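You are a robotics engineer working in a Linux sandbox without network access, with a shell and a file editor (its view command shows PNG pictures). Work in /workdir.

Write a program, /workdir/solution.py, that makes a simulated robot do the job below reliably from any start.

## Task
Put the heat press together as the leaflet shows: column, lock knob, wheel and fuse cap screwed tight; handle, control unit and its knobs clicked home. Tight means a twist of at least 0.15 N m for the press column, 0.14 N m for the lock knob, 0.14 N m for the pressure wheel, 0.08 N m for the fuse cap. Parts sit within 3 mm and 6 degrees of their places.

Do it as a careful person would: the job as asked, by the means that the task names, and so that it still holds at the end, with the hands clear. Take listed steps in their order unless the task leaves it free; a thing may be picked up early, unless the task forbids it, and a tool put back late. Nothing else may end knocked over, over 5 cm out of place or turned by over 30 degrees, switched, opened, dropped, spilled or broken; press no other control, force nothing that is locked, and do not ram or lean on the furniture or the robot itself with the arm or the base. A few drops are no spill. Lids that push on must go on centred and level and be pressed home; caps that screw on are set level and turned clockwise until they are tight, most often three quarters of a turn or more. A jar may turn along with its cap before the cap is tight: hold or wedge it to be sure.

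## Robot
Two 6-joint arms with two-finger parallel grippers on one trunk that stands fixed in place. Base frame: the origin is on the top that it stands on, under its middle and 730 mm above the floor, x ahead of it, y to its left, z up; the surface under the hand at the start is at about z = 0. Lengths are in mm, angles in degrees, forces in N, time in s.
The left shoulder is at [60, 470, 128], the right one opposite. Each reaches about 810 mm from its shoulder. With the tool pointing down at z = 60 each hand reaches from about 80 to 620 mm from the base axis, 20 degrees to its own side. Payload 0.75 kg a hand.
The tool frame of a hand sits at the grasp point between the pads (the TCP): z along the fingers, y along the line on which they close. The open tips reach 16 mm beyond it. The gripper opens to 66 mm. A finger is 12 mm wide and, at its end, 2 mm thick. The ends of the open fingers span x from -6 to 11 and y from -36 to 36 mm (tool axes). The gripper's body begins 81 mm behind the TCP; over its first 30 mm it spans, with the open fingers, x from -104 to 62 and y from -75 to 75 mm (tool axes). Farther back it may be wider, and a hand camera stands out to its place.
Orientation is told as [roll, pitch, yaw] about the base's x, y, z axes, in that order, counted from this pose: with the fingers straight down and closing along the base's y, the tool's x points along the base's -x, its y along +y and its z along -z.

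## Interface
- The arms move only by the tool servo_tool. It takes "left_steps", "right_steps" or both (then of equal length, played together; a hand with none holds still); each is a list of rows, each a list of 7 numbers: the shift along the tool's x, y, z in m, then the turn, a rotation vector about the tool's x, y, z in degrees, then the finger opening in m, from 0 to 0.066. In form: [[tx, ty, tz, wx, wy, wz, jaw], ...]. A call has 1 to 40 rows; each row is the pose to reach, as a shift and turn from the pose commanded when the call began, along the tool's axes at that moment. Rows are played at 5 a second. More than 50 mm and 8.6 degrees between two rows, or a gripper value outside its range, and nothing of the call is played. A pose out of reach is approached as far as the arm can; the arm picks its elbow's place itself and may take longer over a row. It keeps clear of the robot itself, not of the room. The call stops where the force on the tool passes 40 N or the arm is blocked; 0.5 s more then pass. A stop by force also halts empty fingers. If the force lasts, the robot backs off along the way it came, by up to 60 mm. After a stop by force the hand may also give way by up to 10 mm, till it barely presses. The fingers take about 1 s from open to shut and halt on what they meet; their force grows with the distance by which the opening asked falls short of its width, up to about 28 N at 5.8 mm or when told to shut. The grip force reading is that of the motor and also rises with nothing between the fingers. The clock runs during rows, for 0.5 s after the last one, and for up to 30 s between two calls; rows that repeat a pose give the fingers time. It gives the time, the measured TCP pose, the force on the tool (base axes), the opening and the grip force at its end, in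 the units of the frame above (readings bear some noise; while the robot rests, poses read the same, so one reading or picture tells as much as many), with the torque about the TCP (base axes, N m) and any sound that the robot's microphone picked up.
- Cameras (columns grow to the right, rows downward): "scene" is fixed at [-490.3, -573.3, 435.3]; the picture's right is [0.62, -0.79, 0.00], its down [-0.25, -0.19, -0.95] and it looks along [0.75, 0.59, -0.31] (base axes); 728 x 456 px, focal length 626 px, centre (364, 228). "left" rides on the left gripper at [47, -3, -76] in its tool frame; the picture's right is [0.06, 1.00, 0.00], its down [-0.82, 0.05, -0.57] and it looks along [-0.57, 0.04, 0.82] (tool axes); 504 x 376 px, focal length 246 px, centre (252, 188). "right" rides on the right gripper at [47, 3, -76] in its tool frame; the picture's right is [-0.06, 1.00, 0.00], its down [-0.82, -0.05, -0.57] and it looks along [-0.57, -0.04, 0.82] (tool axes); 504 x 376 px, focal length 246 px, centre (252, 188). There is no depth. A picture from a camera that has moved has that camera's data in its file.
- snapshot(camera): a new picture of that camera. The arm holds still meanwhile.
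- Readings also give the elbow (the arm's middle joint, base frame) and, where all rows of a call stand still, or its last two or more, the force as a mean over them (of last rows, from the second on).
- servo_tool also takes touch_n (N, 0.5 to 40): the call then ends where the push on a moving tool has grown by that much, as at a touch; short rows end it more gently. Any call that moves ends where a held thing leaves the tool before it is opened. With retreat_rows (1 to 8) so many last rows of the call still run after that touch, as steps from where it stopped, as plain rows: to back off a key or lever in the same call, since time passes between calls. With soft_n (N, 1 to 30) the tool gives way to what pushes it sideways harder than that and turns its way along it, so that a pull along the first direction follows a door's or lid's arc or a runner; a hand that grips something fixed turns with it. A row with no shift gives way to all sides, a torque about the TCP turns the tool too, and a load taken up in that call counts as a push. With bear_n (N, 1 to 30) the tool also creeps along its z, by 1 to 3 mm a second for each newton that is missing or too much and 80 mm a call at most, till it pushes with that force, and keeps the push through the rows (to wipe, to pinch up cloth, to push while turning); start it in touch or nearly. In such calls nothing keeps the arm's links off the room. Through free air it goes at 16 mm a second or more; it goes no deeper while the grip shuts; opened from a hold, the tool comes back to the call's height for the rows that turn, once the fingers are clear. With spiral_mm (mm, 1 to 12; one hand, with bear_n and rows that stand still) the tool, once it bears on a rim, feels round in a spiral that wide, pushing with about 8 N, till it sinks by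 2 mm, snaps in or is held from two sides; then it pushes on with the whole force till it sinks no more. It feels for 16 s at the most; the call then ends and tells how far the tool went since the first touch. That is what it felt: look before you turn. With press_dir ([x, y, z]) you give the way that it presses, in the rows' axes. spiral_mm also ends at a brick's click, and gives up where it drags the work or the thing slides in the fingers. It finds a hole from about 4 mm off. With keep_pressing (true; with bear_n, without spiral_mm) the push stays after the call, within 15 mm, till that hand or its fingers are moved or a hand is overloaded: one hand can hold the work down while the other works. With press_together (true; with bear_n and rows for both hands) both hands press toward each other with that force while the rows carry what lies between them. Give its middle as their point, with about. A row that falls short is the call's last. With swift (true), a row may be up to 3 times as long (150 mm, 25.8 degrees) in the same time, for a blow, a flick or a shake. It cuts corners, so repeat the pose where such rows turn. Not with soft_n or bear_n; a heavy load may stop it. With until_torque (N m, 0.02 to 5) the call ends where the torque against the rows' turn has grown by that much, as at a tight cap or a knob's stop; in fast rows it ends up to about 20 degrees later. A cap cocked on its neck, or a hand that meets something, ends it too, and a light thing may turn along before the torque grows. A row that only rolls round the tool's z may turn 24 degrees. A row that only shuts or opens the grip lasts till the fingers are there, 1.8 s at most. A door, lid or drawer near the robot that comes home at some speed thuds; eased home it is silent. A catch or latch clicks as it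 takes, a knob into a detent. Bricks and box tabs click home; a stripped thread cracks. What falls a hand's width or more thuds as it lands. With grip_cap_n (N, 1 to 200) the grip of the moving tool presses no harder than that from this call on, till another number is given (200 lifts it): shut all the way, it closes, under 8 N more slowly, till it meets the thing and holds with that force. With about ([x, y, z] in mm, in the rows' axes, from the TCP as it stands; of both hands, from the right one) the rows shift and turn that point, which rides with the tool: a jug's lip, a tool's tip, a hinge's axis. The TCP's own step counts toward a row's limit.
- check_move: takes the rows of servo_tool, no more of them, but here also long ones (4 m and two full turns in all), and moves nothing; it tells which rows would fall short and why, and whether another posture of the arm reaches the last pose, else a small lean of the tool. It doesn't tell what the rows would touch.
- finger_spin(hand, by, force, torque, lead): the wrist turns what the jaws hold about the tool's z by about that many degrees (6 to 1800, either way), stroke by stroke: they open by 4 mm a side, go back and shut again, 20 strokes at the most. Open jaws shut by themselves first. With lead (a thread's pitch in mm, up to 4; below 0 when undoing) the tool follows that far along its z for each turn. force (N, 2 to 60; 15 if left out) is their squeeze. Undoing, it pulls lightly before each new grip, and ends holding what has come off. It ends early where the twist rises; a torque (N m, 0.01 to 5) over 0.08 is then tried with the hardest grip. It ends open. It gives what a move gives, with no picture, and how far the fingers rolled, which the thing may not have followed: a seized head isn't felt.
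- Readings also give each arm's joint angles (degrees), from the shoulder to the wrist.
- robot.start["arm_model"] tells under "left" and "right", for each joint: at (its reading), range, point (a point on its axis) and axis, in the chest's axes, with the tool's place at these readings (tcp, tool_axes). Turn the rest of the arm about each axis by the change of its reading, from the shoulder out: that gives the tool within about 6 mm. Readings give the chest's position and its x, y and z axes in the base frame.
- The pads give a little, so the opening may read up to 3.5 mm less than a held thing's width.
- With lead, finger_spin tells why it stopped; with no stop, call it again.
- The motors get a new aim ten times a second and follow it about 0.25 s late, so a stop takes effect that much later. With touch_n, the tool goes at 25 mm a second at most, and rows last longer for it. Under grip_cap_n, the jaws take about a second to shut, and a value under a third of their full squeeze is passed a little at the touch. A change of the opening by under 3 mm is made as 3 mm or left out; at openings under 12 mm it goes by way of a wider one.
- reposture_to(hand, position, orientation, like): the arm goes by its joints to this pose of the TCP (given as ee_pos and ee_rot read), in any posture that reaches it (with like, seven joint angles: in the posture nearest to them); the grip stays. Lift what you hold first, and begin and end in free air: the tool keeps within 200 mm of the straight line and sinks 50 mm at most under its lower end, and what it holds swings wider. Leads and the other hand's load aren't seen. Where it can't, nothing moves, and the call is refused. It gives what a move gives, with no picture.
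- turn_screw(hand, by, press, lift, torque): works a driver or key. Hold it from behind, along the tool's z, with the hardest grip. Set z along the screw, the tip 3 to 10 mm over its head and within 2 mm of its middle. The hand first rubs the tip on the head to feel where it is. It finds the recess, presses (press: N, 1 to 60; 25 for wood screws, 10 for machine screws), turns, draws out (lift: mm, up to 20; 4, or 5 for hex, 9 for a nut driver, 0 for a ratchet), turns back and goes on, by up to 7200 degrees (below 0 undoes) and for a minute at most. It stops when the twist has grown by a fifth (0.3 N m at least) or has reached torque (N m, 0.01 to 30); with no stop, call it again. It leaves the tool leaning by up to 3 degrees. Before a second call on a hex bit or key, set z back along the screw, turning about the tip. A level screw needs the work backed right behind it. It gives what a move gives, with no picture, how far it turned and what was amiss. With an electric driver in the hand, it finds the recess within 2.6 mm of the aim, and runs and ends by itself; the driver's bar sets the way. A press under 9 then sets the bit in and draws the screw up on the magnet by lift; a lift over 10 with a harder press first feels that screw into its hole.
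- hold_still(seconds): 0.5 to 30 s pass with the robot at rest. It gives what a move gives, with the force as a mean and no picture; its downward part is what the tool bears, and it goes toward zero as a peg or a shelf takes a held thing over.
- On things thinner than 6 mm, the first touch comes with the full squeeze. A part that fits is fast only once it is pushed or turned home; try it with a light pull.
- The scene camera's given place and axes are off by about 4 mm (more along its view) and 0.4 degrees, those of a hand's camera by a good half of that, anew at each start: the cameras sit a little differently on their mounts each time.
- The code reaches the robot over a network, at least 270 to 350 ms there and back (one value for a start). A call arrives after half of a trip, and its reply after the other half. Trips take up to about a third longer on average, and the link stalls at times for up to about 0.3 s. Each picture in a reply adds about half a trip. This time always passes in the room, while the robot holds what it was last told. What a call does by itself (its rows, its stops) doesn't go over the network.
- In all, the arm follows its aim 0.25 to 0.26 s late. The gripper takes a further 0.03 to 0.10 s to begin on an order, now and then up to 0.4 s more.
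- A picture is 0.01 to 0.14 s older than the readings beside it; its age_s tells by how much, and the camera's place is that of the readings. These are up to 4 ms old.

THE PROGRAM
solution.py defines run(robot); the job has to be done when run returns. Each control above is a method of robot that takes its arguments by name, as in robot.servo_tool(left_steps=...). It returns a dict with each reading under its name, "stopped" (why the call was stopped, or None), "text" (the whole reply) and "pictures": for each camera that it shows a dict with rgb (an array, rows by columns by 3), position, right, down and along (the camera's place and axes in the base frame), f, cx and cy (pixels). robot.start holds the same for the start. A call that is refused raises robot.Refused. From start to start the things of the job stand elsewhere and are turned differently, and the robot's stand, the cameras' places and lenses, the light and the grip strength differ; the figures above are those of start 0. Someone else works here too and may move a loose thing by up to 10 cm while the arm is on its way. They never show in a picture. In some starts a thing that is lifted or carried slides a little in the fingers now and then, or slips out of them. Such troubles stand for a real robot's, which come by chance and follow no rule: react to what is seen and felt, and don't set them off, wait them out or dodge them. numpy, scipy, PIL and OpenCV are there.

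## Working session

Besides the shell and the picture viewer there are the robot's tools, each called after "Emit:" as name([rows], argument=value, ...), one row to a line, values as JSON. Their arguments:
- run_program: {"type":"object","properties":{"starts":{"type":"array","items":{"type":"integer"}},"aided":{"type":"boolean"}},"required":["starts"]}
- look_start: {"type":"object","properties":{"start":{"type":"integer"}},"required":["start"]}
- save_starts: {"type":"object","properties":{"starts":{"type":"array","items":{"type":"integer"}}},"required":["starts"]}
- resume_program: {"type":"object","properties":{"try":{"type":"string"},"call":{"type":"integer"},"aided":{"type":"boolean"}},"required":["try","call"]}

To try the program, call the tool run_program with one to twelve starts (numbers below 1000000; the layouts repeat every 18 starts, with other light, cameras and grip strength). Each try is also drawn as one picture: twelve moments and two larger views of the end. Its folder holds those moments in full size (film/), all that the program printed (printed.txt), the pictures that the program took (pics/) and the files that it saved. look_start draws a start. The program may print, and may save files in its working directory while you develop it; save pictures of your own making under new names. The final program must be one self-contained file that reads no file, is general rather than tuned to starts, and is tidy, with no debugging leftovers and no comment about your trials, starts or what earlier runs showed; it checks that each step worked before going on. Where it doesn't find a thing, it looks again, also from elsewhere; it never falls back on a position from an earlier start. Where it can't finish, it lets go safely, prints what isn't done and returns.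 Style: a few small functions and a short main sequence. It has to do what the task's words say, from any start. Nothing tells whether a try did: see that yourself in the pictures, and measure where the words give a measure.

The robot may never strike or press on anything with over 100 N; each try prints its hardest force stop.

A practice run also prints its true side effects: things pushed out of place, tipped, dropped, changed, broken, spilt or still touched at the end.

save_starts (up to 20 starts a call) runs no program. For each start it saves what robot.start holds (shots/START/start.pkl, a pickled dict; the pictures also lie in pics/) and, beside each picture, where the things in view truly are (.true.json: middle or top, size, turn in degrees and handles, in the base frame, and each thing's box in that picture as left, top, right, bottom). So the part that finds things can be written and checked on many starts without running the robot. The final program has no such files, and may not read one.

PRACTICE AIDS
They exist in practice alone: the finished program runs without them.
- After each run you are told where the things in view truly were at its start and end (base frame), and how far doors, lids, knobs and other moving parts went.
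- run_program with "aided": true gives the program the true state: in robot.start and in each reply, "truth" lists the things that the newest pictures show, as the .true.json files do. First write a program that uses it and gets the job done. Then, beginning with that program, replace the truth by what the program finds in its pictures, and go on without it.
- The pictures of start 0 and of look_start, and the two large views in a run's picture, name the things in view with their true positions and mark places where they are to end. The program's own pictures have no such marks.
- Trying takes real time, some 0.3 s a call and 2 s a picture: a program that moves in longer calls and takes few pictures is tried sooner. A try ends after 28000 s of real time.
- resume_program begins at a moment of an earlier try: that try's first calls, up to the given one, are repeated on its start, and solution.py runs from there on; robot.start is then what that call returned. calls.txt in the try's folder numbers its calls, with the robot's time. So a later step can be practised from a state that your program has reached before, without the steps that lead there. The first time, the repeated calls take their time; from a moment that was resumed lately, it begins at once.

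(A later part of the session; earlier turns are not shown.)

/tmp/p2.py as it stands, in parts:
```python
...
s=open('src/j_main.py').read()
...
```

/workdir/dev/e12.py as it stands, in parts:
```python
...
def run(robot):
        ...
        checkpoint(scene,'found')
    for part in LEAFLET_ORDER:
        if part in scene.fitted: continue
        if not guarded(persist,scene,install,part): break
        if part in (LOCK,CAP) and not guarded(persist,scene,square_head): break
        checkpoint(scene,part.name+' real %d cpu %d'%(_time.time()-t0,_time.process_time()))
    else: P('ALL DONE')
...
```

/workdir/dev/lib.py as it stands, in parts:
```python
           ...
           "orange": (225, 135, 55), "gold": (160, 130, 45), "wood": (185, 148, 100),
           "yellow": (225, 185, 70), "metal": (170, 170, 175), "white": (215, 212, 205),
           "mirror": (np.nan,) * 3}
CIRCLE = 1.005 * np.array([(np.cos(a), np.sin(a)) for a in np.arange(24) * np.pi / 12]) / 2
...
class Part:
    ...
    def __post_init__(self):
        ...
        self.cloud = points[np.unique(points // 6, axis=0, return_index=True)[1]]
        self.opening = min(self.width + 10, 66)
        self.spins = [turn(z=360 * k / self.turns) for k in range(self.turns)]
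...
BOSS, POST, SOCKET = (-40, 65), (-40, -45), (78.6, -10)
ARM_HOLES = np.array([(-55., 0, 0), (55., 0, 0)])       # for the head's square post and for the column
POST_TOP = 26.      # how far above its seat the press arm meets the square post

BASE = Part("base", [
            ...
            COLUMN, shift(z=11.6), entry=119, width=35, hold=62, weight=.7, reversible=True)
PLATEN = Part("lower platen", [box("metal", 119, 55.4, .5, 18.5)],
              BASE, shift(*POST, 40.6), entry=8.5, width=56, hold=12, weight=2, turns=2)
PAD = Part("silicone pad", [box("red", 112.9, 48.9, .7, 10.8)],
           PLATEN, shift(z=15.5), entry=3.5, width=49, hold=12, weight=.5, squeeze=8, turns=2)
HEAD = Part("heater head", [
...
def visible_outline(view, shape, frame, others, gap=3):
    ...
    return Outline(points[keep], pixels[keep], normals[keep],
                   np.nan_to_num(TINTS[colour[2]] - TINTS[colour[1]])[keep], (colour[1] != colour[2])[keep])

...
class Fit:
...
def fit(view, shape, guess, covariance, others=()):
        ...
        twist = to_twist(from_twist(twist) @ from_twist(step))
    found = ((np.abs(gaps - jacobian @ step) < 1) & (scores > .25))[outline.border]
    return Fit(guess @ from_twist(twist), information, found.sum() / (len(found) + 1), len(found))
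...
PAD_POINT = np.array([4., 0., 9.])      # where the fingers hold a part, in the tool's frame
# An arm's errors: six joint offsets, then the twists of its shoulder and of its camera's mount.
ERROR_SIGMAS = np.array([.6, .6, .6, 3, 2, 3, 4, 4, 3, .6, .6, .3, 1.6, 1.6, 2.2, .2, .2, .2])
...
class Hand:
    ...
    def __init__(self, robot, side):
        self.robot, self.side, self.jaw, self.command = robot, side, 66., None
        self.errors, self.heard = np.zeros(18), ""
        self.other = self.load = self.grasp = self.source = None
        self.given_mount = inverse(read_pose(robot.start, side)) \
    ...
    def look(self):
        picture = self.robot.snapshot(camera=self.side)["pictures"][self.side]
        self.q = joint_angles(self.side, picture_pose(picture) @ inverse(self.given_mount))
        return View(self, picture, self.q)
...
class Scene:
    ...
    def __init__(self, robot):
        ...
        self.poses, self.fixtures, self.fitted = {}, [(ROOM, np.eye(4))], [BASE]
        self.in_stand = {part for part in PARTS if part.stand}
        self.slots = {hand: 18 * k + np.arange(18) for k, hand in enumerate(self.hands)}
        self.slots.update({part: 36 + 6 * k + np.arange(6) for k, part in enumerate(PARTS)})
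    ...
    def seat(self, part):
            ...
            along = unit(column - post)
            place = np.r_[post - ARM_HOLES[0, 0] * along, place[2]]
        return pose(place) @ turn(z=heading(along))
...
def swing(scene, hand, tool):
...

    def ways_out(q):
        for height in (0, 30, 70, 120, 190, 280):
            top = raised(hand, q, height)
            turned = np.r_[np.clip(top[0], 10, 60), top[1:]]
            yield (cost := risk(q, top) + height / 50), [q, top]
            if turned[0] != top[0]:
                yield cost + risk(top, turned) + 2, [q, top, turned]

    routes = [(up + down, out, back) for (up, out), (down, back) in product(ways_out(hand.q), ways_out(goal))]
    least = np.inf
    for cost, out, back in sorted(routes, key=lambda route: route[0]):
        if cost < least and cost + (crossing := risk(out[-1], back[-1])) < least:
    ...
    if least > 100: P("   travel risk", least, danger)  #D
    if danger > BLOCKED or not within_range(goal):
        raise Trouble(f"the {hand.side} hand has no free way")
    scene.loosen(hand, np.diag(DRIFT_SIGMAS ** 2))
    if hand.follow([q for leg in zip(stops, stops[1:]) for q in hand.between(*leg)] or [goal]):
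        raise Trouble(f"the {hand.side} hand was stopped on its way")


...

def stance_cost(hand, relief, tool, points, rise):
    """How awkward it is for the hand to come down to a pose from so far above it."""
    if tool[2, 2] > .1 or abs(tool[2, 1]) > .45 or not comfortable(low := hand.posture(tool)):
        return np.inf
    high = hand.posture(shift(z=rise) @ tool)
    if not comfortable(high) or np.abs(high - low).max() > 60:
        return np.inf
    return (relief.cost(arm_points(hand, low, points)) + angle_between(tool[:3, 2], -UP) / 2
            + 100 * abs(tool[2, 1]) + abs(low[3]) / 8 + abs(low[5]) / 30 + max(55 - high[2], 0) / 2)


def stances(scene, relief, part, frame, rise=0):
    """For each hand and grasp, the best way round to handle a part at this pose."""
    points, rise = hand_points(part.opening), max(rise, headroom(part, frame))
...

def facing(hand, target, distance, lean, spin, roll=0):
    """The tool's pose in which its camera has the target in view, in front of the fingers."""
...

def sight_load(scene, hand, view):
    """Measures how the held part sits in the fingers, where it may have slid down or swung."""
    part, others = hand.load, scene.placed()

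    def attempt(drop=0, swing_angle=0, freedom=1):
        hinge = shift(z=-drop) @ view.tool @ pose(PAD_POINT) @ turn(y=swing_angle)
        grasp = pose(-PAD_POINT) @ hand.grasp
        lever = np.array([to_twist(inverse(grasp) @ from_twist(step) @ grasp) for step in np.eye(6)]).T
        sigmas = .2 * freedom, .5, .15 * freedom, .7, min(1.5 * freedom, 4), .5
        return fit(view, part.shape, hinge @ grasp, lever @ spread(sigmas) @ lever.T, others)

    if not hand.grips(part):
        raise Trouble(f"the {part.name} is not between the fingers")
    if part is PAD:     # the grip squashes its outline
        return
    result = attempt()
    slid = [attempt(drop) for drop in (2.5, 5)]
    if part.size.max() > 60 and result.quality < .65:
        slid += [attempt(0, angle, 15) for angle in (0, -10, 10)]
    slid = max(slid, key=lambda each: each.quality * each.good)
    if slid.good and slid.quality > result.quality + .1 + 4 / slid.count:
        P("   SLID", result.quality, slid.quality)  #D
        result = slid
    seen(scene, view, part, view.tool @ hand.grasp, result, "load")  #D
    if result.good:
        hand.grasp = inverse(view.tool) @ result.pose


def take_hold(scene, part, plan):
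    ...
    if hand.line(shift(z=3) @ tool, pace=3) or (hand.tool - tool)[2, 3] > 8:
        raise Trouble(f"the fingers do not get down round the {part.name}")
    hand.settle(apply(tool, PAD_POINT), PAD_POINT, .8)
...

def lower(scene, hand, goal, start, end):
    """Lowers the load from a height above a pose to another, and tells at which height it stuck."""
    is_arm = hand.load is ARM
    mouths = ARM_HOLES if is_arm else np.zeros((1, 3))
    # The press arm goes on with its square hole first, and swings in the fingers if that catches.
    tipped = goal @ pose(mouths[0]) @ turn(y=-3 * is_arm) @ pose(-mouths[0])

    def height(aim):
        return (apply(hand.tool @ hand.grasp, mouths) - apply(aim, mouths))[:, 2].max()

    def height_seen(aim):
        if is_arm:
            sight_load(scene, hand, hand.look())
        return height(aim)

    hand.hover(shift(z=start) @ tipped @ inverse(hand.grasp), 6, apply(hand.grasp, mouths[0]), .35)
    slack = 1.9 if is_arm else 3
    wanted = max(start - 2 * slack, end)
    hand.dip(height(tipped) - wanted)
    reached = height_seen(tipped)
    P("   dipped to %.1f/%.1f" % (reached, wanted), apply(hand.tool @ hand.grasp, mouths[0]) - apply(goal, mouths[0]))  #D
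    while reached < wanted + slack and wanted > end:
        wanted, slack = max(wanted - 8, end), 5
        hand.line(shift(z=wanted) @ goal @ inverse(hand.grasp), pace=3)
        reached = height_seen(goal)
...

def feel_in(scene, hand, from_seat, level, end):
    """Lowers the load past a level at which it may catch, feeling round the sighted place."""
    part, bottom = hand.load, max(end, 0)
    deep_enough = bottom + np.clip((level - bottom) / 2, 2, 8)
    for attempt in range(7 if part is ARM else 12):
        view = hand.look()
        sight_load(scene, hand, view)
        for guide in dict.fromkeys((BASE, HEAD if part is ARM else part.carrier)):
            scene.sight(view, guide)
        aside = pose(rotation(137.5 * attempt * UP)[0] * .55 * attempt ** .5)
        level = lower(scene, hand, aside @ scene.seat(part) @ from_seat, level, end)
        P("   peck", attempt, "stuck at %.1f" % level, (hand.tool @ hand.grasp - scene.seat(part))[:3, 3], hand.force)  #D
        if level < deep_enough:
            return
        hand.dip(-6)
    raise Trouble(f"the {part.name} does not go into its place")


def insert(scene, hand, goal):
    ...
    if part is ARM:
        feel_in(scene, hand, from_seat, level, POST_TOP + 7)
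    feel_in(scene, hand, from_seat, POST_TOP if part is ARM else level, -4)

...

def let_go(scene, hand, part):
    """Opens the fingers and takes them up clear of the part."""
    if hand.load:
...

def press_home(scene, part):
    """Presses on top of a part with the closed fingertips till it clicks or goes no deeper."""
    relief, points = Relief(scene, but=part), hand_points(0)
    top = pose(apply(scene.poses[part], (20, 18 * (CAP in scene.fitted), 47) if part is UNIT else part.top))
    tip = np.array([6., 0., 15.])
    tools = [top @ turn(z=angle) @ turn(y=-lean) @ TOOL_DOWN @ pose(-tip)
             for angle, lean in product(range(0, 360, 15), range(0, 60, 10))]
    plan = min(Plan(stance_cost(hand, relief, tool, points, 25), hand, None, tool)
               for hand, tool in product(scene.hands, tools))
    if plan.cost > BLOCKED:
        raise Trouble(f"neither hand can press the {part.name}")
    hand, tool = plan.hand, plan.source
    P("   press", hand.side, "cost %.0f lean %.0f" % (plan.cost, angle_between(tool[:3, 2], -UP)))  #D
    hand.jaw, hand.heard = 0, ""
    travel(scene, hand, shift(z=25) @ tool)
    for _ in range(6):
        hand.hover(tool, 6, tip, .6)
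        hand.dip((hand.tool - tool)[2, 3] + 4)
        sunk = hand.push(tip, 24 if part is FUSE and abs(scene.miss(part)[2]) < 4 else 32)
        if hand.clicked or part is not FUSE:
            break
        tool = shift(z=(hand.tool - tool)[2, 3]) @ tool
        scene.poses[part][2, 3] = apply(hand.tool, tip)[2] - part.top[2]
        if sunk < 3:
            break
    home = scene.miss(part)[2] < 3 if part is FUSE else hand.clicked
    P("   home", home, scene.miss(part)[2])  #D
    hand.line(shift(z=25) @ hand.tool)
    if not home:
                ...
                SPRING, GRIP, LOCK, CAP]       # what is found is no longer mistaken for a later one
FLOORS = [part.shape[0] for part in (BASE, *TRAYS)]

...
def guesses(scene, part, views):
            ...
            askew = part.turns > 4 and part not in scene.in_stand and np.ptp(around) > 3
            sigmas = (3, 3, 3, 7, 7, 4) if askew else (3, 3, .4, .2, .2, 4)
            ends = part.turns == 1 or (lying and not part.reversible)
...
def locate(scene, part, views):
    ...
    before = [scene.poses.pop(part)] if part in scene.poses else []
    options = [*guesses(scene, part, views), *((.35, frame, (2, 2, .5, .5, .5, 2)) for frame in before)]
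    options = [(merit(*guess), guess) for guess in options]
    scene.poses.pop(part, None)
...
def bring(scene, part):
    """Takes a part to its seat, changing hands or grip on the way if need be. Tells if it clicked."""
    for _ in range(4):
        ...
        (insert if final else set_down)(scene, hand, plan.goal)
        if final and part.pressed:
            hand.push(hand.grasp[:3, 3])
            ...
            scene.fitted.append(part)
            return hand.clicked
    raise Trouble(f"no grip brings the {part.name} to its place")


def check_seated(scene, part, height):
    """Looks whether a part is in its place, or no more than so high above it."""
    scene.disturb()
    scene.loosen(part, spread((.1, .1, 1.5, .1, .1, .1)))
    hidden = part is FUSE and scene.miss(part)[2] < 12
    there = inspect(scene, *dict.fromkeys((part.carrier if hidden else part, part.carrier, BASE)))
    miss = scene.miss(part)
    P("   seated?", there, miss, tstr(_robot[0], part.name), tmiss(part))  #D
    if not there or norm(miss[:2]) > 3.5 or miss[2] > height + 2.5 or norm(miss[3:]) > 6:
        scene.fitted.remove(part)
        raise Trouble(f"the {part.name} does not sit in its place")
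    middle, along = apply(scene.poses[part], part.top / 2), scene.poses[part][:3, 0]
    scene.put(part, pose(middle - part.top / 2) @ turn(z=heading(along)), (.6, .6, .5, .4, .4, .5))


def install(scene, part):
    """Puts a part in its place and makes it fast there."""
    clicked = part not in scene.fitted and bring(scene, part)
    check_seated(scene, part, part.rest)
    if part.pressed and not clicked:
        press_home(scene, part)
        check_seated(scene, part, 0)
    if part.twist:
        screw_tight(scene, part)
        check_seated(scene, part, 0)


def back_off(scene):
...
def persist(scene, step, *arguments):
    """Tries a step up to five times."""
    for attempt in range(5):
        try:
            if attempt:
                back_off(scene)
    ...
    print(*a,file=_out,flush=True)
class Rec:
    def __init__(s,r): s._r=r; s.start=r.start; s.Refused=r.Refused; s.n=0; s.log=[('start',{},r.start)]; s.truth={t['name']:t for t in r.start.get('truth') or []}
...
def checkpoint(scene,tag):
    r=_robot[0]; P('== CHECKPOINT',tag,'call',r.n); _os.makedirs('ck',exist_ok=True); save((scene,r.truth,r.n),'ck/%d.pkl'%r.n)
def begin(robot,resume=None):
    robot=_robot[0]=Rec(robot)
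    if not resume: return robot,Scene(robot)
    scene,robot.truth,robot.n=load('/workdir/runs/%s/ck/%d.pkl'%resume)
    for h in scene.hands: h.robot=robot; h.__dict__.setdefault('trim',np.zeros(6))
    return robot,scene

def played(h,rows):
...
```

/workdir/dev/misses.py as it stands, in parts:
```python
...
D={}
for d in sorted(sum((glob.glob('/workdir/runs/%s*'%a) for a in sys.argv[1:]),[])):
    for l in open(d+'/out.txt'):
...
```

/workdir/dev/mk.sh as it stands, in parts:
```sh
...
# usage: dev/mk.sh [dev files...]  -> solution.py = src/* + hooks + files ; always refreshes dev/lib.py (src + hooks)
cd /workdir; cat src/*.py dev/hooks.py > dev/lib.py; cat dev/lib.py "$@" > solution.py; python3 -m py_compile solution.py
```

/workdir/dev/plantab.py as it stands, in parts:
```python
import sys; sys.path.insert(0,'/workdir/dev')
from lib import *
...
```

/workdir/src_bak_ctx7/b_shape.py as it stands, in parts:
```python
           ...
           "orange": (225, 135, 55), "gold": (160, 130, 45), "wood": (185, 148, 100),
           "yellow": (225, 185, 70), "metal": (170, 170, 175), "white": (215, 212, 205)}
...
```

```bash
cd /workdir && cp -r src src_bak_ctx7 && cat > dev/off.py <<'E'
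import sys; sys.path.insert(0,'/workdir/dev')
import lib,json,glob,re,os
from lib import *
lib.P=print; lib.seen=lambda *a:None; lib.judged=lambda *a:None
def ck(run,name):
    for l in open('/workdir/runs/%s/out.txt'%run):
        if l.startswith('== CHECKPOINT '+name): n=int(l.split()[-1]); return load('/workdir/runs/%s/ck/%d.pkl'%(run,n))[0],n
    return None,None
def snaps(run): return [int(l.split()[0]) for l in open('/workdir/runs/%s/calls.txt'%run) if 'snapshot' in l]
def view_at(run,scene,call,width=66):
    f=glob.glob('/workdir/runs/%s/pics/%03d_*.json'%(run,snaps(run).index(call)+1))[0]; pic=json.load(open(f)); pic['rgb']=cv2.imread(f[:-4]+'png')[...,::-1]
    h=scene.hands['right' in f.split('/')[-1]]; h.width=width
    return View(h,pic,joint_angles(h.side,picture_pose(pic)@inverse(h.given_mount)))
def calls(run,what): return sorted({int(l.split()[0]) for l in open('/workdir/runs/%s/out.txt'%run) if re.match(r' \d+ '+what,l)})
def runs(*p): return sorted(os.path.basename(d) for a in p for d in glob.glob('/workdir/runs/%s*'%a))
E
python3 - <<'E'
import sys; sys.path.insert(0,'/workdir/dev')
from ed import *
sub('b','''"white": (215, 212, 205)}''','''"white": (215, 212, 205),
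           "mirror": (np.nan,) * 3}''')
sub('d','''(TINTS[colour[2]] - TINTS[colour[1]])[keep]''','''np.nan_to_num(TINTS[colour[2]] - TINTS[colour[1]])[keep]''')
E
dev/mk.sh dev/e12.py
cat > /tmp/pl.py <<'E'
import sys; sys.path.insert(0,'/workdir/dev')
from off import *
models={'old':[box("metal",119,55.4,.5,18.5)],
'mir':[box("mirror",119,55.4,.5,18.45),box("metal",119,55.4,18.45,18.5)],
'top':[box("metal",119.6,55.8,18.45,18.5)],
'rim':[box("mirror",119.6,55.8,.5,18.45),box("metal",119.6,55.8,18.45,18.5)],
'tealside':[box("teal",119.6,55.8,.5,18.45),box("metal",119.6,55.8,18.45,18.5)]}
res={}
for run in runs('031','032'):
    scene,n=ck(run,'lower platen')
    if not scene: continue
    cs=[c for c in calls(run,'see lower platen') if c<=n][-2:]
    for name,m in models.items():
        rng=np.random.default_rng(0); PLATEN.shape=m
        for k in range(4):
            scene,n=ck(run,'lower platen'); vs=[view_at(run,scene,c) for c in cs]
            scene.put(PLATEN,scene.seat(PLATEN)@from_twist(rng.normal(0,1,6)),(1,1,2.1,1,1,1)); scene.disturb(); q=[]
            for v in vs: scene.sight(v,BASE); q.append(scene.sight(v,PLATEN).quality)
            res.setdefault(name,[]).append(np.r_[scene.miss(PLATEN),min(q),max(q)])
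for k,v in res.items(): v=np.array(v); print(k,'mean',v.mean(0),'sd',v.std(0)[:6],'max',np.abs(v).max(0)[:6],v.min(0)[6:])
E
python3 /tmp/pl.py
```

```text
Traceback (most recent call last):
  File "/tmp/pl.py", line 16, in <module>
    scene,n=ck(run,'lower platen'); vs=[view_at(run,scene,c) for c in cs]
                                        ~~~~~~~^^^^^^^^^^^^^
  File "/workdir/dev/off.py", line 11, in view_at
    f=glob.glob('/workdir/runs/%s/pics/%03d_*.json'%(run,snaps(run).index(call)+1))[0]; pic=json.load(open(f)); pic['rgb']=cv2.imread(f[:-4]+'png')[...,::-1]
      ~~~~~~~~~~~~~~~~~~~~~~~~~~~~~~~~~~~~~~~~~~~~~~~~~~~~~~~~~~~~~~~~~~~~~~~~~~~~~^^^
IndexError: list index out of range
```

```bash
cd /workdir && ls runs/032_start10/pics | sed -n '7,14p;190,196p' | tr '\n' ' '; ls runs/031_start1/pics | wc -l;  grep snapshot runs/032_start10/calls.txt | tail -2
```

```text
006_left.json 006_left.png 009_left.json 009_left.png 011_left.json 011_left.png 014_left.json 014_left.png 503_left.png 505_left.json 505_left.png 516_left.json 516_left.png 519_right.json 519_right.png 292
466 1087.1 s snapshot
469 1096.6 s snapshot
```

```bash
cd /workdir && python3 - <<'E'
import sys; sys.path.insert(0,'/workdir/dev')
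from ed import *
sub('dev/off.py',"""glob.glob('/workdir/runs/%s/pics/%03d_*.json'%(run,snaps(run).index(call)+1))[0]""","""sorted(glob.glob('/workdir/runs/%s/pics/*.json'%run),key=lambda f:int(f.split('/')[-1].split('_')[0]))[snaps(run).index(call)+3]""")
E
python3 /tmp/pl.py
```

```text
old mean [-0.15 -0.15  0.24 -0.24 -0.39  0.26  0.68  0.9 ] sd [0.37 0.54 0.49 0.97 0.58 0.23] max [0.9  1.47 1.37 2.36 1.63 1.  ] [0.4  0.63]
mir mean [-0.04  0.02  0.17  0.04 -0.36  0.31  0.88  0.95] sd [0.24 0.47 0.53 0.89 0.59 0.32] max [0.52 1.   1.52 1.95 1.63 1.25] [0.77 0.83]
top mean [-0.19  0.03 -0.36  0.18 -0.43  0.31  0.87  0.95] sd [0.73 0.4  0.29 0.68 0.59 0.32] max [2.56 1.43 1.06 2.4  1.73 1.26] [0.57 0.79]
rim mean [ 0.03 -0.03 -0.44  0.12 -0.36  0.31  0.87  0.95] sd [0.27 0.41 0.45 0.99 0.61 0.31] max [0.55 0.99 1.84 2.18 1.52 1.17] [0.76 0.82]
tealside mean [-0.17  0.05 -0.38  0.26 -0.43  0.34  0.88  0.95] sd [0.62 0.47 0.22 0.86 0.7  0.39] max [2.06 1.48 1.04 2.68 1.99 1.52] [0.74 0.78]
```

```bash
cd /workdir && grep -l "##### fuse " runs/*/out.txt; dev/seg.sh 031_start17 '##### fuse .*lean 0 True' 'RSS' 'peck|dipped|###|push|press|seated|heard|TROU|home' 140 | head -30; for r in $(grep -l "##### fuse " runs/02[4-9]*/out.txt runs/030*/out.txt | cut -d/ -f2); do echo $r; dev/seg.sh $r '##### fuse .* True' 'CHECKPOINT' 'peck|dipped|###|push|press|seated|heard|TROU|home' 100 | head -24; done
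```

```text
runs/021_start6/out.txt
runs/022_start6/out.txt
runs/024_start6/out.txt
runs/031_start17/out.txt
runs/032_start20/out.txt
##### fuse left cost 1 lean 0 True
 peck 0 stuck at 0.3 [0.71 0.25 24.82] [12.9 -13.1 5.4]
 push 4 [2.6 -3.8 11.4] [0.1 0.1 -0.4] [-0.02 0.01 0.05 0 -0.07 -0.12] [-0.02 0.45 0.3 -0.05 -0.02 0]
 push 8 [-6.7 6.4 7.9] [0.18 0.18 -1.61] [-0.07 -0.02 0.35 0.11 -0.42 0.01] [-0.04 0.89 0.59 -0.09 -0.04 0]
 push 12 [-8.1 6.4 9.9] [0.28 0.27 -3.69] [-0.08 0.22 0.33 0.09 -0.44 0] [-0.06 1.34 0.89 -0.14 -0.06 0]
 push 16 [3.5 -5 14.5] [-0.13 0.15 -7.18] [-0.04 0.3 0.87 0.09 -1.06 0.03] [-0.07 1.78 1.18 -0.18 -0.09 0]
 seated? True [0.58 -0.24 18.04 -0.13 0.46 0] fuse [435.0, 107.0, 70.0] yaw -7.0 tilt 1 z [54.0, 86.0] TRUE miss [0 0.4 19]
 push 4 [-11.6 10.3 5] [0.09 0.09 0.01] [-0.06 0.09 -0.15 0.11 0.17 -0.17] [-0.02 0.45 0.29 -0.12 -0.04 0]
 push 8 [-9.4 7.9 7.8] [1.18 1.17 -1.91] [-0.19 0.06 0.26 0.01 -0.31 -0.29] [-0.04 0.89 0.59 -0.23 -0.09 -0.01]
 push 12 [1.3 -3.6 16.5] [1.18 1.17 -2.21] [-0.15 0.07 0.29 -0.09 -0.36 -0.34] [-0.06 1.34 0.88 -0.35 -0.13 -0.01]
 push 16 [-0.6 -2.7 18.6] [1.18 1.27 -2.8] [-0.12 0.16 0.25 -0.19 -0.3 -0.3] [-0.08 1.79 1.17 -0.47 -0.18 -0.01]
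 push 20 [-3.5 1.4 16.8] [1.08 1.16 -4.19] [-0.1 0.2 0.45 -0.19 -0.54 -0.29] [-0.1 2.23 1.47 -0.59 -0.22 -0.02]
 push 24 [-1.3 -2.6 20.1] [0.57 0.86 -6.09] [-0.05 0.23 0.77 -0.18 -0.88 -0.43] [-0.11 2.68 1.76 -0.7 -0.26 -0.02]
 push 4 [-10.4 8.8 5] [0 0 0.1] [0 0 -0.01 0 0.02 0] [-0.02 0.45 0.3 -0.08 -0.03 0]
 push 8 [4.3 -7.6 17.3] [0.19 -0.21 -0.3] [-0.08 0.08 -0.08 0.22 0 -0.32] [-0.04 0.89 0.59 -0.15 -0.06 0]
 push 12 [7 -10.2 20] [0.09 -0.12 -0.8] [-0.08 0.06 0.05 0.22 -0.11 -0.42] [-0.06 1.34 0.89 -0.23 -0.08 -0.01]
 push 16 [-1 -2.3 17.4] [-0.12 -0.22 -2.4] [-0.06 0.1 0.29 0.22 -0.39 -0.4] [-0.08 1.79 1.18 -0.3 -0.11 -0.01]
 push 20 [1.6 -4.9 19.4] [-0.52 -0.33 -4.39] [-0.02 0.12 0.64 0.22 -0.76 -0.47] [-0.1 2.23 1.48 -0.38 -0.14 -0.01]
 push 24 [-0.1 -4.3 18.8] [-1.02 -0.53 -6.29] [0.07 0.14 0.97 0.12 -1.11 -0.47] [-0.11 2.68 1.77 -0.45 -0.17 -0.01]
 push 4 [5.3 -6.8 14.5] [0.2 -0.21 -0.08] [-0.04 0.15 -0.25 0.11 0.2 -0.16] [-0.02 0.45 0.29 -0.04 -0.04 0]
 push 8 [9.2 -9.7 16.7] [0.29 -0.22 -2.01] [-0.05 0.07 0.26 0.1 -0.43 -0.17] [-0.04 0.89 0.58 -0.09 -0.09 0]
 push 12 [-2.9 0.9 11.1] [-0.02 -0.12 -3.11] [-0.03 0.05 0.52 0.1 -0.67 -0.05] [-0.06 1.34 0.88 -0.13 -0.13 0]
 push 16 [-1.4 -1.9 14.6] [-0.32 -0.33 -4.21] [0.01 0.07 0.68 0.1 -0.86 -0.11] [-0.08 1.78 1.17 -0.18 -0.18 -0.01]
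 push 20 [6.1 -9.4 22.1] [-0.82 -0.23 -5.78] [0.04 0.2 0.77 0.1 -0.87 0.12] [-0.09 2.23 1.46 -0.22 -0.22 -0.01]
 push 4 [7.6 -9.4 16.1] [0.09 -0.11 -0.01] [-0.04 -0.05 0.09 0.1 -0.14 -0.16] [-0.02 0.45 0.29 -0.04 -0.04 0]
 push 8 [-5.3 3.7 10] [-0.01 0 -0.04] [-0.04 -0.25 0.44 0.1 -0.5 -0.06] [-0.04 0.89 0.58 -0.07 -0.07 0]
 push 12 [0.7 -1.8 16.2] [-0.01 0 -0.04] [-0.04 -0.24 0.44 0.1 -0.5 -0.16] [-0.06 1.34 0.88 -0.11 -0.11 0]
 push 16 [1.2 -2.9 21.3] [-0.01 0.1 -0.16] [-0.04 -0.34 0.63 0.09 -0.69 -0.06] [-0.08 1.78 1.17 -0.14 -0.15 0]
 push 20 [9.1 -11.3 31] [0.09 0.09 -0.26] [-0.05 -0.32 0.61 0.09 -0.7 -0.07] [-0.1 2.23 1.46 -0.18 -0.19 -0.01]
 push 24 [-10.3 6 21] [-0.11 0.09 -0.36] [-0.07 -0.35 0.68 0.2 -0.74 -0.12] [-0.11 2.67 1.75 -0.21 -0.22 -0.01]
024_start6
##### fuse cap right cost 37 lean 10 True
 peck 0 stuck at -1.1 [-0.41 -0.6 1.86] [6.1 13.1 -0.2]
 seated? True [0 -0.1 1.7 -0.21 0.19 0] fuse cap [349.0, 32.0, 69.0] yaw -137.0 tilt 0 z [62.0, 76.0
```

```bash
cd /workdir && python3 - <<'E'
import sys; sys.path.insert(0,'/workdir/dev')
from ed import *
sub('c','''ARM_HOLES = np.array([(-55., 0, 0), (55., 0, 0)])       # for the head's square post and for the column
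POST_TOP = 26.      # how far above its seat the press arm meets the square post
''','''ARM_HOLE = np.array([55., 0, 0])        # for the column
COLUMN_SHOULDER = 27.       # how far above its seat the press arm meets the column's full width
''',
'''[box("metal", 119, 55.4, .5, 18.5)],''','''[box("mirror", 119.2, 55.5, .5, 18.45), box("metal", 119.2, 55.5, 18.45, 18.5)],''',
'''PLATEN, shift(z=15.5), entry''','''BASE, shift(*POST, 56), entry''',
'''shift(*POST, 40.6), entry''','''shift(*POST, 40.3), entry''')
sub('d','''    found = ((np.abs''','''    if twist @ prior @ twist > 80:
        return Fit(guess, np.zeros((6, 6)))
    found = ((np.abs''')
sub('e','''self.errors, self.heard = np.zeros(18), ""
        self.other = self.load = self.grasp = self.source = None''','''self.errors, self.heard, self.shunned = np.zeros(18), "", []
        self.other = self.load = self.grasp = self.source = None''')
fn('e','''
    def push(self, point, most=32, stroke=6):
        """Presses a point of the tool down, harder and harder, till it snaps or has moved by the stroke."""
        start, give, moved = self.q, self.give(self.q, point), 0
        for force in range(4, most + 1, 4):
            if self.clicked or moved > stroke:
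                break
            goal = self.aim(start, give.round(3)) + force * give
            stopped = self.play([*np.linspace(self.command, goal, 4)[1:], goal, goal])
            moved = norm(apply(self.frames(start)[-1], point) - apply(self.tool, point))
            P("   push", force, self.force, (self.tool - self.frames(start)[-1])[:3, 3])  #D
            if stopped:
                break
        self.play(np.linspace(self.command, self.aim(self.q, 0), 5)[1:])
        return moved
''')
sub('f','''np.r_[post - ARM_HOLES[0, 0] * along, place[2]]''','''np.r_[column - ARM_HOLE[0] * along, place[2]]''')
sub('g','''    def ways_out(q):
        for height in (0, 30, 70, 120, 190, 280):
            top = raised(hand, q, height)
            turned = np.r_[np.clip(top[0], 10, 60), top[1:]]
            yield (cost := risk(q, top) + height / 50), [q, top]
            if turned[0] != top[0]:
                yield cost + risk(top, turned) + 2, [q, top, turned]
''','''    def ways_out(q):
        for height in (0, 30, 70, 120, 190, 280):
            top = raised(hand, q, height)
            turned = np.r_[np.clip(top[0], 10, 60), top[1:]]
            yield (cost := risk(q, top) + height / 50), [q, top]
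            if turned[0] != top[0]:
                yield cost + risk(top, turned) + 2, [q, top, turned]
            if cost > GRAZING and height > 30:
                low, aslant = raised(hand, q, 30), (top + turned) / 2
                yield risk(q, low) + risk(low, aslant) + height / 50, [q, low, aslant]
''','''    if danger > BLOCKED or not within_range(goal):
        raise''','''    if danger > BLOCKED or not within_range(goal):
        hand.shunned += [hand.q, goal]
        raise''','''for q in hand.between(*leg)] or [goal]):
''','''for q in hand.between(*leg)] or [goal]):
        hand.shunned.append(goal)
''')
fn('g','''
def stance_cost(hand, relief, tool, points, rise):
    """How awkward it is for the hand to come down to a pose from so far above it."""
    if tool[2, 2] > .1 or abs(tool[2, 1]) > .45 or not comfortable(low := hand.posture(tool)):
        return np.inf
    high = hand.posture(shift(z=rise) @ tool)
    if not comfortable(high) or np.abs(high - low).max() > 60:
        return np.inf
    by_mast = low[0] > 70 and relief.cost(arm_points(hand, raised(hand, low, 180), points)) > GRAZING
    setbacks = by_mast + sum(np.abs(high - q).max() < 25 for q in hand.shunned)
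    return (relief.cost(arm_points(hand, low, points)) + angle_between(tool[:3, 2], -UP) / 2 + 50 * setbacks
            + 100 * abs(tool[2, 1]) + abs(low[3]) / 8 + abs(low[5]) / 30 + max(55 - high[2], 0) / 2)
''')
fn('h','''
def sight_load(scene, hand, view):
    """Measures how the held part sits in the fingers, where it may have slid down or swung."""
    part, others, grasp = hand.load, scene.placed(), pose(-PAD_POINT) @ hand.grasp
    lever = np.array([to_twist(inverse(grasp) @ from_twist(step) @ grasp) for step in np.eye(6)]).T

    def attempt(drop=0., swung=0.):
        guess = shift(z=-drop) @ view.tool @ pose(PAD_POINT) @ turn(y=swung) @ grasp
        doubt = lever @ spread((.2, .5, .15, .7, 4 if swung else 1.5, .5)) @ lever.T
        return fit(view, part.shape, guess, doubt + spread((0, 0, drop / 10, 0, 0, 0), guess), others)

    if not hand.grips(part):
        raise Trouble(f"the {part.name} is not between the fingers")
    if part is PAD:     # the grip squashes its outline
        return
    result, slid = attempt(), [attempt(2.5), attempt(5)]
    if part.size.max() > 60 and result.quality < .75:
        slid += [attempt(drop) for drop in np.arange(10, part.top[2] - part.hold + 8, 5)]
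        slid += [attempt(swung=angle) for angle in (-9, 9)]
    slid = max(slid, key=lambda each: each.quality * each.good)
    if slid.good and slid.quality > result.quality + .1 + 4 / slid.count:
        P("   SLID", result.quality, slid.quality)  #D
        result = slid
    seen(scene, view, part, view.tool @ hand.grasp, result, "load")  #D
    if result.good:
        hand.grasp = inverse(view.tool) @ result.pose
''')
fn('h','''
def lower(scene, hand, goal, start, end):
    """Lowers the load from a height above a pose to another, and tells at which height it stuck."""
    part = hand.load
    reach = .3 * part.size[0] if part.size[0] > 60 else 0
    ends, mouth = [(-reach, 0, 0), (reach, 0, 0)], ARM_HOLE * (part is ARM)

    def height():
        if reach:       # a long part swings in the fingers if one of its ends catches
            sight_load(scene, hand, hand.look())
        return (apply(hand.tool @ hand.grasp, [*ends, mouth]) - apply(goal, [*ends, mouth]))[:, 2].max()

    hand.hover(shift(z=start) @ goal @ inverse(hand.grasp), 6, apply(hand.grasp, mouth), .35)
    slack = 2.2 if part is ARM else 3
    wanted = max(start - 2 * slack, end)
    hand.dip((apply(hand.tool @ hand.grasp, mouth) - apply(goal, mouth))[2] - wanted)
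    reached = height()
    P("   dipped to %.1f/%.1f" % (reached, wanted), apply(hand.tool @ hand.grasp, mouth) - apply(goal, mouth))  #D
    while reached < wanted + slack and wanted > end and not hand.clicked:
        wanted, slack = max(wanted - 8, end), 5
        hand.line(shift(z=wanted) @ goal @ inverse(hand.grasp), pace=3)
        reached = height()
    return reached
''')
fn('h','''
def feel_in(scene, hand, from_seat, level, end):
    """Lowers the load past a level at which it may catch, feeling round the sighted place."""
    part, bottom = hand.load, max(end, 0)
    deep_enough = bottom + np.clip((level - bottom) / 2, 2, 8)
    for attempt in range(9):
        view = hand.look()
        sight_load(scene, hand, view)
        for guide in part.bearers[::-1]:
            scene.sight(view, guide)
        aside = pose(rotation(137.5 * attempt * UP)[0] * .6 * attempt ** .5)
        level = min(lower(scene, hand, aside @ scene.seat(part) @ from_seat, level, end), level + 2)
        P("   peck", attempt, "stuck at %.1f" % level, (hand.tool @ hand.grasp - scene.seat(part))[:3, 3], hand.force)  #D
        if level < deep_enough or hand.clicked:
            return
        hand.dip(-6)
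    raise Trouble(f"the {part.name} does not go into its place")
''')
sub('h','''POST_TOP + 7)''','''COLUMN_SHOULDER + 6)''','''POST_TOP if part is ARM''','''COLUMN_SHOULDER if part is ARM''',
'''        raise Trouble(f"the fingers do not get down''','''        hand.shunned.append(hand.q)
        raise Trouble(f"the fingers do not get down''')
sub('c','''        self.opening = min''','''        self.bearers = [self.carrier, *self.carrier.bearers] if self.carrier else []
        self.opening = min''')
fn('h','''
def press_home(scene, part):
    """Presses on top of a part with the closed fingertips till it clicks or goes no deeper."""
    hand, tool = plan_press(scene, part)
    P("   press", hand.side, "lean %.0f" % angle_between(tool[:3, 2], -UP))  #D
    hand.jaw, hand.heard, from_seat = 0, "", inverse(scene.seat(part)) @ tool
    travel(scene, hand, shift(z=25) @ tool)
    scene.sight(hand.look(), part.carrier)
    tool, home = scene.seat(part) @ from_seat, False
    for _ in range(12 if part is FUSE else 1):
        hand.hover(tool, 5, FINGERTIP, .6)
        hand.dip((hand.tool - tool)[2, 3] + 3)
        if part is FUSE:        # it slides in without a click
            moved = hand.push(FINGERTIP, 24 if scene.miss(part)[2] < 3 else 32, 3)
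            tool = shift(z=(hand.tool - tool)[2, 3]) @ tool
            scene.poses[part][2, 3] = apply(hand.tool, hand_points(0))[:, 2].min() - part.top[2]
            home = scene.miss(part)[2] < 3
            if moved < 2 or scene.miss(part)[2] < -1:
                break
        else:
            hand.push(FINGERTIP)
    P("   home", home, hand.clicked, scene.miss(part)[2])  #D
    hand.line(shift(z=25) @ hand.tool)
    if not (home or hand.clicked):
        hand.shunned.append(hand.q)
        raise Trouble(f"the {part.name} does not go home")
    scene.poses[part][2, 3] = scene.seat(part)[2, 3]
''')
sub('g','''def facing(''','''def plan_press(scene, part):
    """The hand and the pose in which its closed fingertips stand best on top of a part."""
    relief, points = Relief(scene, but=part), hand_points(0)
    spot = (20, 18 * (CAP in scene.fitted), 47) if part is UNIT else part.top
    top = pose(apply(scene.seat(part), spot) + scene.miss(part)[2] * UP)
    tools = [top @ turn(z=angle) @ turn(y=-lean) @ TOOL_DOWN @ pose(-FINGERTIP)
             for angle, lean in product(range(0, 360, 15), range(0, 60, 10))]
    plan = min(Plan(stance_cost(hand, relief, tool, points, 25), hand, None, tool)
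               for hand, tool in product(scene.hands, tools))
    if plan.cost > BLOCKED:
        raise Trouble(f"neither hand can press the {part.name}")
    return plan.hand, plan.source


def facing(''')
sub('e','''# An arm's errors''','''FINGERTIP = np.array([5., 0., 15.])
# An arm's errors''')
sub('i','''    options = [*guesses(scene, part, views), *(''','''    if not views:
        return False
    options = [*guesses(scene, part, views), *(''')
sub('j','''if final and part.pressed:''','''if final and part.pressed and part is not FUSE:''')
fn('j','''
def check_seated(scene, part, height):
    """Looks whether a part is in its place, or no more than so high above it."""
    scene.disturb()
    scene.loosen(part, spread((.1, .1, 1.5, .1, .1, .1)))
    there, miss = inspect(scene, part, *part.bearers), scene.miss(part)
    P("   seated?", there, miss, tstr(_robot[0], part.name), tmiss(part))  #D
    if not there or norm(miss[:2]) > 3.5 or miss[2] > height + 3 or norm(miss[3:]) > 6:
        scene.fitted.remove(part)
        raise Trouble(f"the {part.name} does not sit in its place")
    middle, along = apply(scene.poses[part], part.top / 2), scene.poses[part][:3, 0]
    scene.put(part, pose(middle - part.top / 2) @ turn(z=heading(along)), (.6, .6, .5, .4, .4, .5))
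''')
sub('j','''    check_seated(scene, part, part.rest)
    if part.pressed and not clicked:''','''    if part is FUSE:        # it is felt, not seen, in its holder
        return press_home(scene, part)
    check_seated(scene, part, part.rest)
    if part.pressed and not clicked:''','''    """Tries a step up to five times."""
''','''    """Tries a step up to five times."""
    for hand in scene.hands:
        hand.shunned = []
''')
sub('dev/hooks.py','''            s.n+=1
''','''            s.n+=1
            if k=='snapshot' and _scene: _os.makedirs('ck',exist_ok=True); save((_scene[0],s.truth,s.n-1),'ck/%d.pkl'%(s.n-1))
''','''class Rec:''','''_scene=[]
class Rec:''','''    if not resume: return robot,Scene(robot)''','''    if not resume: _scene.append(Scene(robot)); return robot,_scene[0]''','''    return robot,scene
''','''    _scene.append(scene); return robot,scene
''')
E
grep -n "lean\b" src/g_plan.py | head -3; python3 -c "
import sys; sys.path.insert(0,'dev')
from lib import *
print(turn(y=-30)@TOOL_DOWN)"
```

```text
138:def grasp_of(hold, lean, side=0):
140:    return inverse(shift(z=hold) @ turn(z=side) @ turn(y=-lean) @ TOOL_DOWN @ pose(-PAD_POINT))
145:    return [grasp_of(part.hold + 2 * abs(np.sin(lean * RAD)), lean, side)
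[[-0.87  0.    0.5   0.  ]
 [ 0.    1.    0.    0.  ]
 [-0.5   0.   -0.87  0.  ]
 [ 0.    0.    0.    1.  ]]
```

```bash
cd /workdir && cat runs/03[12]*/out.txt | awk '$2=="see" && $3=="base" && $1>60 {n++; q=substr($4,2)+0; c=substr($5,2)+0; if (q<.7||c<20) print} END{print n}' | sed 's/  */ /g' | cut -c1-100 | head; grep -h -B3 "TROUBLE.*\(not where it was\|not between\|missed\)" runs/03[012]*/out.txt | grep -v "^--" | sed 's/  */ /g' | cut -c1-120 | grep -v settle | head -50
```

```text
 477 see base q0.00 n0 d[ 0.1 0.1 0. -0. 0. -0. ] err [-0.2 1.4 -0.3] tilt 0/0.1
 602 see base q0.85 n12 d[ 0.1 0.2 0. -0. 0. -0. ] err [-0.2 1.1 -0.2] tilt 0/0.1
 776 see base q0.00 n0 d[0. 0. 0. 0. 0. 0.] err [ 0.1 0.6 -0.1] tilt 0/0.1
 792 see base q0.00 n0 d[0. 0. 0. 0. 0. 0.] err [-0.1 0.6 -0.1] tilt 0/0.1
 806 see base q0.00 n0 d[0. 0. 0. 0. 0. 0.] err [ 0. 0.6 -0.1] tilt 0/0.1
 824 see base q0.00 n0 d[0. 0. 0. 0. 0. 0.] err [ 0.1 0.6 -0.1] tilt 0/0.1
 845 see base q0.94 n16 d[-0. 0.4 -0.1 0. 0. 0. ] err [-0.2 0.3 -0.1] tilt 0/0.1
 832 see base q0.00 n0 d[0. 0. 0. 0. 0. 0.] err [-6.3 1.7 -0.2] tilt 0/0.0
 839 see base q0.00 n0 d[0. 0. 0. 0. 0. 0.] err [-6.3 1.8 -0.2] tilt 0/0.0
 517 see base q0.67 n161 d[ 0. 0. -0.1 0. 0.1 0. ] err [-7.4 -2.7 -0.5] tilt 0/0.1
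 274 see silicone pad q0.99 n176 d[ 0.1 -0.5 0.3 0.1 0. 0. ] err [-8.4 1.3 0.1] tilt 0/0.0
##### silicone pad left cost 14 lean 0 True
 276 see silicone pad q0.00 n160 d[ 0. 0. 0. 0. -0. -0.] err [64.6 59.3 0.1] tilt 0/0.0
!!!!! TROUBLE 276 the silicone pad is not where it was
 1063 see lock knob q0.83 n59 d[ 1. -0.4 -2.8 -3.5 -2.1 0.2] err [-8.6 -3.3 -1.7] tilt 16/4.4
##### lock knob right cost 80 lean 40 True
 1065 see lock knob q0.46 n80 d[ 0.4 0.6 0.8 0.3 -1. 0.6] err [-8.6 -3.3 -1.7] tilt 16/4.4
!!!!! TROUBLE 1065 the lock knob is not where it was
 1426 see control unit q0.87 n348 d[ 0.1 0.2 0. -0. 0.1 -0.1] err [-6.8 -2.4 -0.5] tilt 0/0.1
##### control unit left cost 20 lean 0 True
 1429 see control unit q0.05 n439 d[ 0. 1.4 -0.1 -0. -0. 0. ] err [59.2 4.6 -0.5] tilt 0/0.1
!!!!! TROUBLE 1429 the control unit is not where it was
##### fuse right cost 433 lean 60 True
 travel risk (np.float64(11271.34625), (4, 38))
 1535 see fuse q0.40 n24 d[-3.4 4. -0.9 -2.2 -3.4 0.4] err [ 63. -13.3 -3.7] tilt 0/96.1
!!!!! TROUBLE 1535 the fuse is not where it was
 peck 11 stuck at 20.6 [ 1.44 -0.09 21.55] [ -5.9 -11.7 4.7]
!!!!! TROUBLE 961 the handle rod does not go into its place
 [962 servo_tool t=2188.5] stopped in row 8 (right hand): the held thing left the tool; the commanded pose is now the me
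!!!!! TROUBLE 965 the handle rod is not between the fingers
 1009 see handle rod q0.46 n80 d[-2.9 -2. -0.2 0.2 0.1 -0. ] err [ 82.6 -105.2 -166.1] tilt 0/88.7
##### handle rod right cost 552 lean 80 True
 1011 see handle rod q0.45 n84 d[-2.1 -0.8 1.1 0.2 -0. -0. ] err [ 82.6 -105.2 -166.1] tilt 0/88.7
!!!!! TROUBLE 1011 the handle rod is not where it was
 360 see lower platen q0.48 n140 d[ 0.6 -0.7 -0.1 -0. 0.1 -0.3] err [-8.1 -0.1 1.1] tilt 10/1.8
##### lower platen left cost 6 lean 0 True
 362 see lower platen q0.29 n162 d[ 0.4 -1.3 -0.4 0.1 0.1 -0.5] err [-8.1 -0.1 1.1] tilt 10/1.8
!!!!! TROUBLE 362 the lower platen is not where it was
 369 see lower platen q0.48 n140 d[ 0.5 -0.8 0.1 -0. 0.1 -0.3] err [-8. 0.1 1.2] tilt 10/1.9
##### lower platen left cost 6 lean 0 True
 371 see lower platen q0.32 n161 d[ 0.3 -1.4 -0.4 0.1 0.2 -0.5] err [-8. 0.1 1.2] tilt 10/1.9
!!!!! TROUBLE 371 the lower platen is not where it was
 378 see lower platen q0.44 n140 d[-0. -0.6 0.6 -0. 0.1 -0.3] err [-6.8 0.6 1.4] tilt 10/2.0
##### lower platen left cost 6 lean 0 True
 380 see lower platen q0.31 n161 d[ 0.1 -1.6 -0.6 0. 0.2 -0.5] err [-6.8 0.6 1.4] tilt 10/2.0
!!!!! TROUBLE 380 the lower platen is not where it was
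 387 see lower platen q0.40 n140 d[ 0.1 -0.6 0.3 -0.1 -0. -0.3] err [-4.7 0.8 1.5] tilt 10/2.1
##### lower platen left cost 6 lean 0 True
 389 see lower platen q0.26 n159 d[ 0.2 -1.7 -0.5 0. 0. -0.4] err [-4.7 0.8 1.5] tilt 10/2.1
!!!!! TROUBLE 389 the lower platen is not where it was
```

```bash
cd /workdir && python3 - <<'E'
import sys; sys.path.insert(0,'/workdir/dev')
from ed import *
sub('e','FINGERTIP = np.array([5., 0., 15.])','FINGERTIP = np.array([6., 0., 15.])',
'''        picture = self.robot.snapshot(camera=self.side)["pictures"][self.side]
''','''        reply = self.robot.snapshot(camera=self.side)
        picture = reply["pictures"][self.side]
        self.heard += reply["text"]
''')
sub('h','apply(hand.tool, hand_points(0))[:, 2].min()','apply(hand.tool, FINGERTIP)[2]',
'''    scene.poses[part][2, 3] = scene.seat(part)[2, 3]
''','''    scene.poses[part][2, 3] = scene.seat(part)[2, 3]
    scene.fast.add(part)
''','''                let_go(scene, hand, part)
                if "heard: pop"''','''                scene.fast.add(part)
                let_go(scene, hand, part)
                if "heard: pop"''')
sub('f','''        self.in_stand = {part for part in PARTS if part.stand}
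''','''        self.in_stand, self.fast = {part for part in PARTS if part.stand}, set()
''')
sub('i','''    options = [*guesses(scene, part, views), *((.35, frame, (2, 2, .5, .5, .5, 2)) for frame in before)]
''','''    options = [(.35, frame, ASKEW if frame[2, 3] > 20 else (2, 2, .5, .5, .5, 2)) for frame in before]
    options += guesses(scene, part, views)
''','''(3, 3, 3, 7, 7, 4) if askew''','''ASKEW if askew''','''FLOORS = ''','''ASKEW = (3, 3, 3, 7, 7, 4)      # the deviations of a part that may rest on an edge
FLOORS = ''')
sub('j',''' on the way if need be. Tells if it clicked."""''',''' on the way if need be."""''','''            return hand.clicked
''','''            scene.fast |= {part} if part.pressed and hand.clicked else set()
            return
''')
fn('j','''
def install(scene, part):
    """Puts a part in its place and makes it fast there."""
    if part not in scene.fitted:
        bring(scene, part)
    if part is FUSE:        # in its holder it can be felt, but not seen
        return press_home(scene, part)
    if (part.pressed or part.twist) and part not in scene.fast:
        check_seated(scene, part, part.rest)
        (press_home if part.pressed else screw_tight)(scene, part)
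    check_seated(scene, part, 0)
''')
sub('j','''        scene.fitted.remove(part)
''','''        if part not in scene.fast:
            scene.fitted.remove(part)
''')
sub('dev/e12.py','''    for part in LEAFLET_ORDER:
        if part in scene.fitted: continue
        if not guarded(persist,scene,install,part): break
        if part in (LOCK,CAP) and not guarded(persist,scene,square_head): break
''','''    bad=False
    for part in LEAFLET_ORDER:
        if part in scene.fitted or bad and PARTS.index(part)<PARTS.index(UNIT): continue
        if not guarded(persist,scene,install,part):
            P('!!!!! GAVE UP',part.name)
            if PARTS.index(part)>=PARTS.index(UNIT) or not guarded(persist,scene,back_off): break
            bad=True; continue
        if part in (LOCK,CAP) and LOCK in scene.fitted and not guarded(persist,scene,square_head): P('!!!!! GAVE UP squaring')
''')
E
dev/mk.sh dev/e12.py; time python3 dev/plantab.py 2 14 17 2>&1 | tail; free -m | head -2
```

```text
   column   tube     platen   pad      head     spring   arm      wheel    knob     rod      grip     unit     fuse     knob     knob     cap     
 2 l 0:0    l 0:15   l 0:8    l 0:10   l10:20   l10:36   l 0:3    r 0:18   r30:67   r20:41   r50:86   r 0>88      -     r20:65   r20:40      -     329/0 329/0 329/0 231/0 6s
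14 l 0:21   l 0:17   l 0:12   l 0:15   l10:30   l10:45   l 0:9    r 0:9    l 0:1    r20:37   r50:96   r10:65   r20:54   r20:50   r10:82   l 0:14   35/0 329/0 329/0 238/0 5s
17 l 0:0    l 0:15   l 0:7    l 0:8    l10:20   l10:35   l 0:4    r20:38   r40:86   r30:58   r50:92     XXX    r 0>71   r30:98   r30:73   l10:40   329/0 161/10 329/0 245/0 8s
               total        used        free      shared  buff/cache   available
Mem:            3984         385        3528          13         305        3599
real	0m20.506s
user	0m20.102s
sys	0m0.369s
```

```bash
cd /workdir && cat dev/plantab.py
```

```text
import sys; sys.path.insert(0,'/workdir/dev')
from lib import *
import lib, pickle, time
from truth import truth
class Rb: Refused=Exception
def true_scene(s):
    r=Rb(); r.start=pickle.load(open('/workdir/shots/%d/start.pkl'%s,'rb')); r,scene=begin(r); tr=r.truth=truth(s)
    for p in PARTS:
        T=truepose(p)
        if T is not None: scene.put(p,T,(3,3,.3,.2,.2,2))
    for p,n in zip(TRAYS,('platen tray','control tray')):
        if n in tr: t=tr[n]; scene.put(p,shift(*t['centre'][:2])@turn(z=t['yaw']+90),(3,3,.3,.2,.2,2))
    scene.fixtures.append((LEAFLET,shift(y=scene.poses[BASE][1,3])))
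    return scene
if __name__=='__main__':
  print('  ',*['%-8s'%p.name.split()[-1] for p in LEAFLET_ORDER])
  for s in map(int,sys.argv[1:]):
    scene=true_scene(s); t0=time.time(); out=[]; st=[]
    for p in LEAFLET_ORDER:
        goal=scene.poses[p.carrier]@p.seat
        if p in scene.poses:
            try:
                pl,fin=plan_move(scene,p); lean=round(angle_between(pl.grasp[:3,2],-UP))
                out.append('%s%2d%s%-4.0f'%(pl.hand.side[0],lean,':' if fin else '>',pl.cost))
            except Trouble: out.append('  XXX   ')
        else: out.append('   -    ')
        scene.in_stand.discard(p); scene.poses[p]=goal
        if p.twist:
            try: h,g,run=plan_strokes(scene,p); st.append('%d/%d'%(len(run)*7,round(angle_between(g[:3,2],-UP))))
            except Trouble: st.append('XXX')
    print('%2d'%s,*out,*st,'%.0fs'%(time.time()-t0),flush=True)
```

```bash
cd /workdir && cat > /tmp/p17.py <<'E'
import sys; sys.path.insert(0,'/workdir/dev')
from plantab import *
def upto(s,part):
    scene=true_scene(s)
    for p in LEAFLET_ORDER:
        if p is part: return scene
        scene.in_stand.discard(p); scene.poses[p]=scene.poses[p.carrier]@p.seat
scene=upto(17,UNIT); relief=Relief(scene,but=UNIT)
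print(pstr(scene.poses[UNIT]),pstr(scene.seat(UNIT)),[(p.name,T[:2,3]) for p,T in scene.poses.items() if PARTS.index(p)>11])
for fr,r in((scene.poses[UNIT],0),(scene.seat(UNIT),25)): print([(p.hand.side,round(p.cost)) for p in sorted(stances(scene,relief,UNIT,fr,r))[:5] if p.cost<1e9])
scene=upto(14,TUBE); print(pstr(scene.poses[COLUMN])); h,g,run=plan_strokes(scene,COLUMN); print(h.side,run)
relief=Relief(scene,but=COLUMN); ax=pose(scene.seat(COLUMN)[:3,3])
for h in scene.hands:
  print(h.posture(ax@inverse(g)),[round(min(stance_cost(h,relief,ax@turn(z=a)@inverse(g),hand_points(34),headroom(COLUMN,ax)),9999)) for a in range(0,360,20)])
E
python3 /tmp/p17.py
```

```text
(425.0 -175.0 5.0) yaw 0.0 tilt 0.0 (441.2 68.4 13.0) yaw 99.0 tilt 0.0 [('control unit', array([ 425., -175.])), ('fuse', array([ 385., -335.])), ('time knob', array([ 415., -317.])), ('heat knob', array([ 341., -148.]))]
[('right', 1), ('right', 5), ('right', 7), ('right', 8), ('right', 10)]
[('left', 9), ('left', 9), ('left', 12), ('left', 15), ('left', 16)]
(283.7 84.8 33.4) yaw 3.0 tilt 0.0
left [np.float64(-80.85876842324737), np.float64(-87.85876842324737), np.float64(-94.85876842324737), np.float64(-101.85876842324737), np.float64(-108.85876842324737), np.float64(-115.85876842324737), np.float64(-122.85876842324737), np.float64(-129.85876842324737), np.float64(-136.85876842324737), np.float64(-143.85876842324737), np.float64(-150.85876842324737), np.float64(-157.85876842324737), np.float64(-164.85876842324737), np.float64(-171.85876842324737)]
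[59.42 18.54 81.31 -0.   80.16 59.42] [213, 5, 5, 4, 7, 203, 9999, 226, 214, 202, 5, 3, 2, 3, 9, 210, 221, 222]
[ 67.69  59.11  11.23  -0.   109.66  67.69] [9999, 9999, 9999, 9999, 9999, 9999, 9999, 9999, 9999, 9999, 9999, 9999, 9999, 9999, 9999, 9999, 9999, 9999]
```

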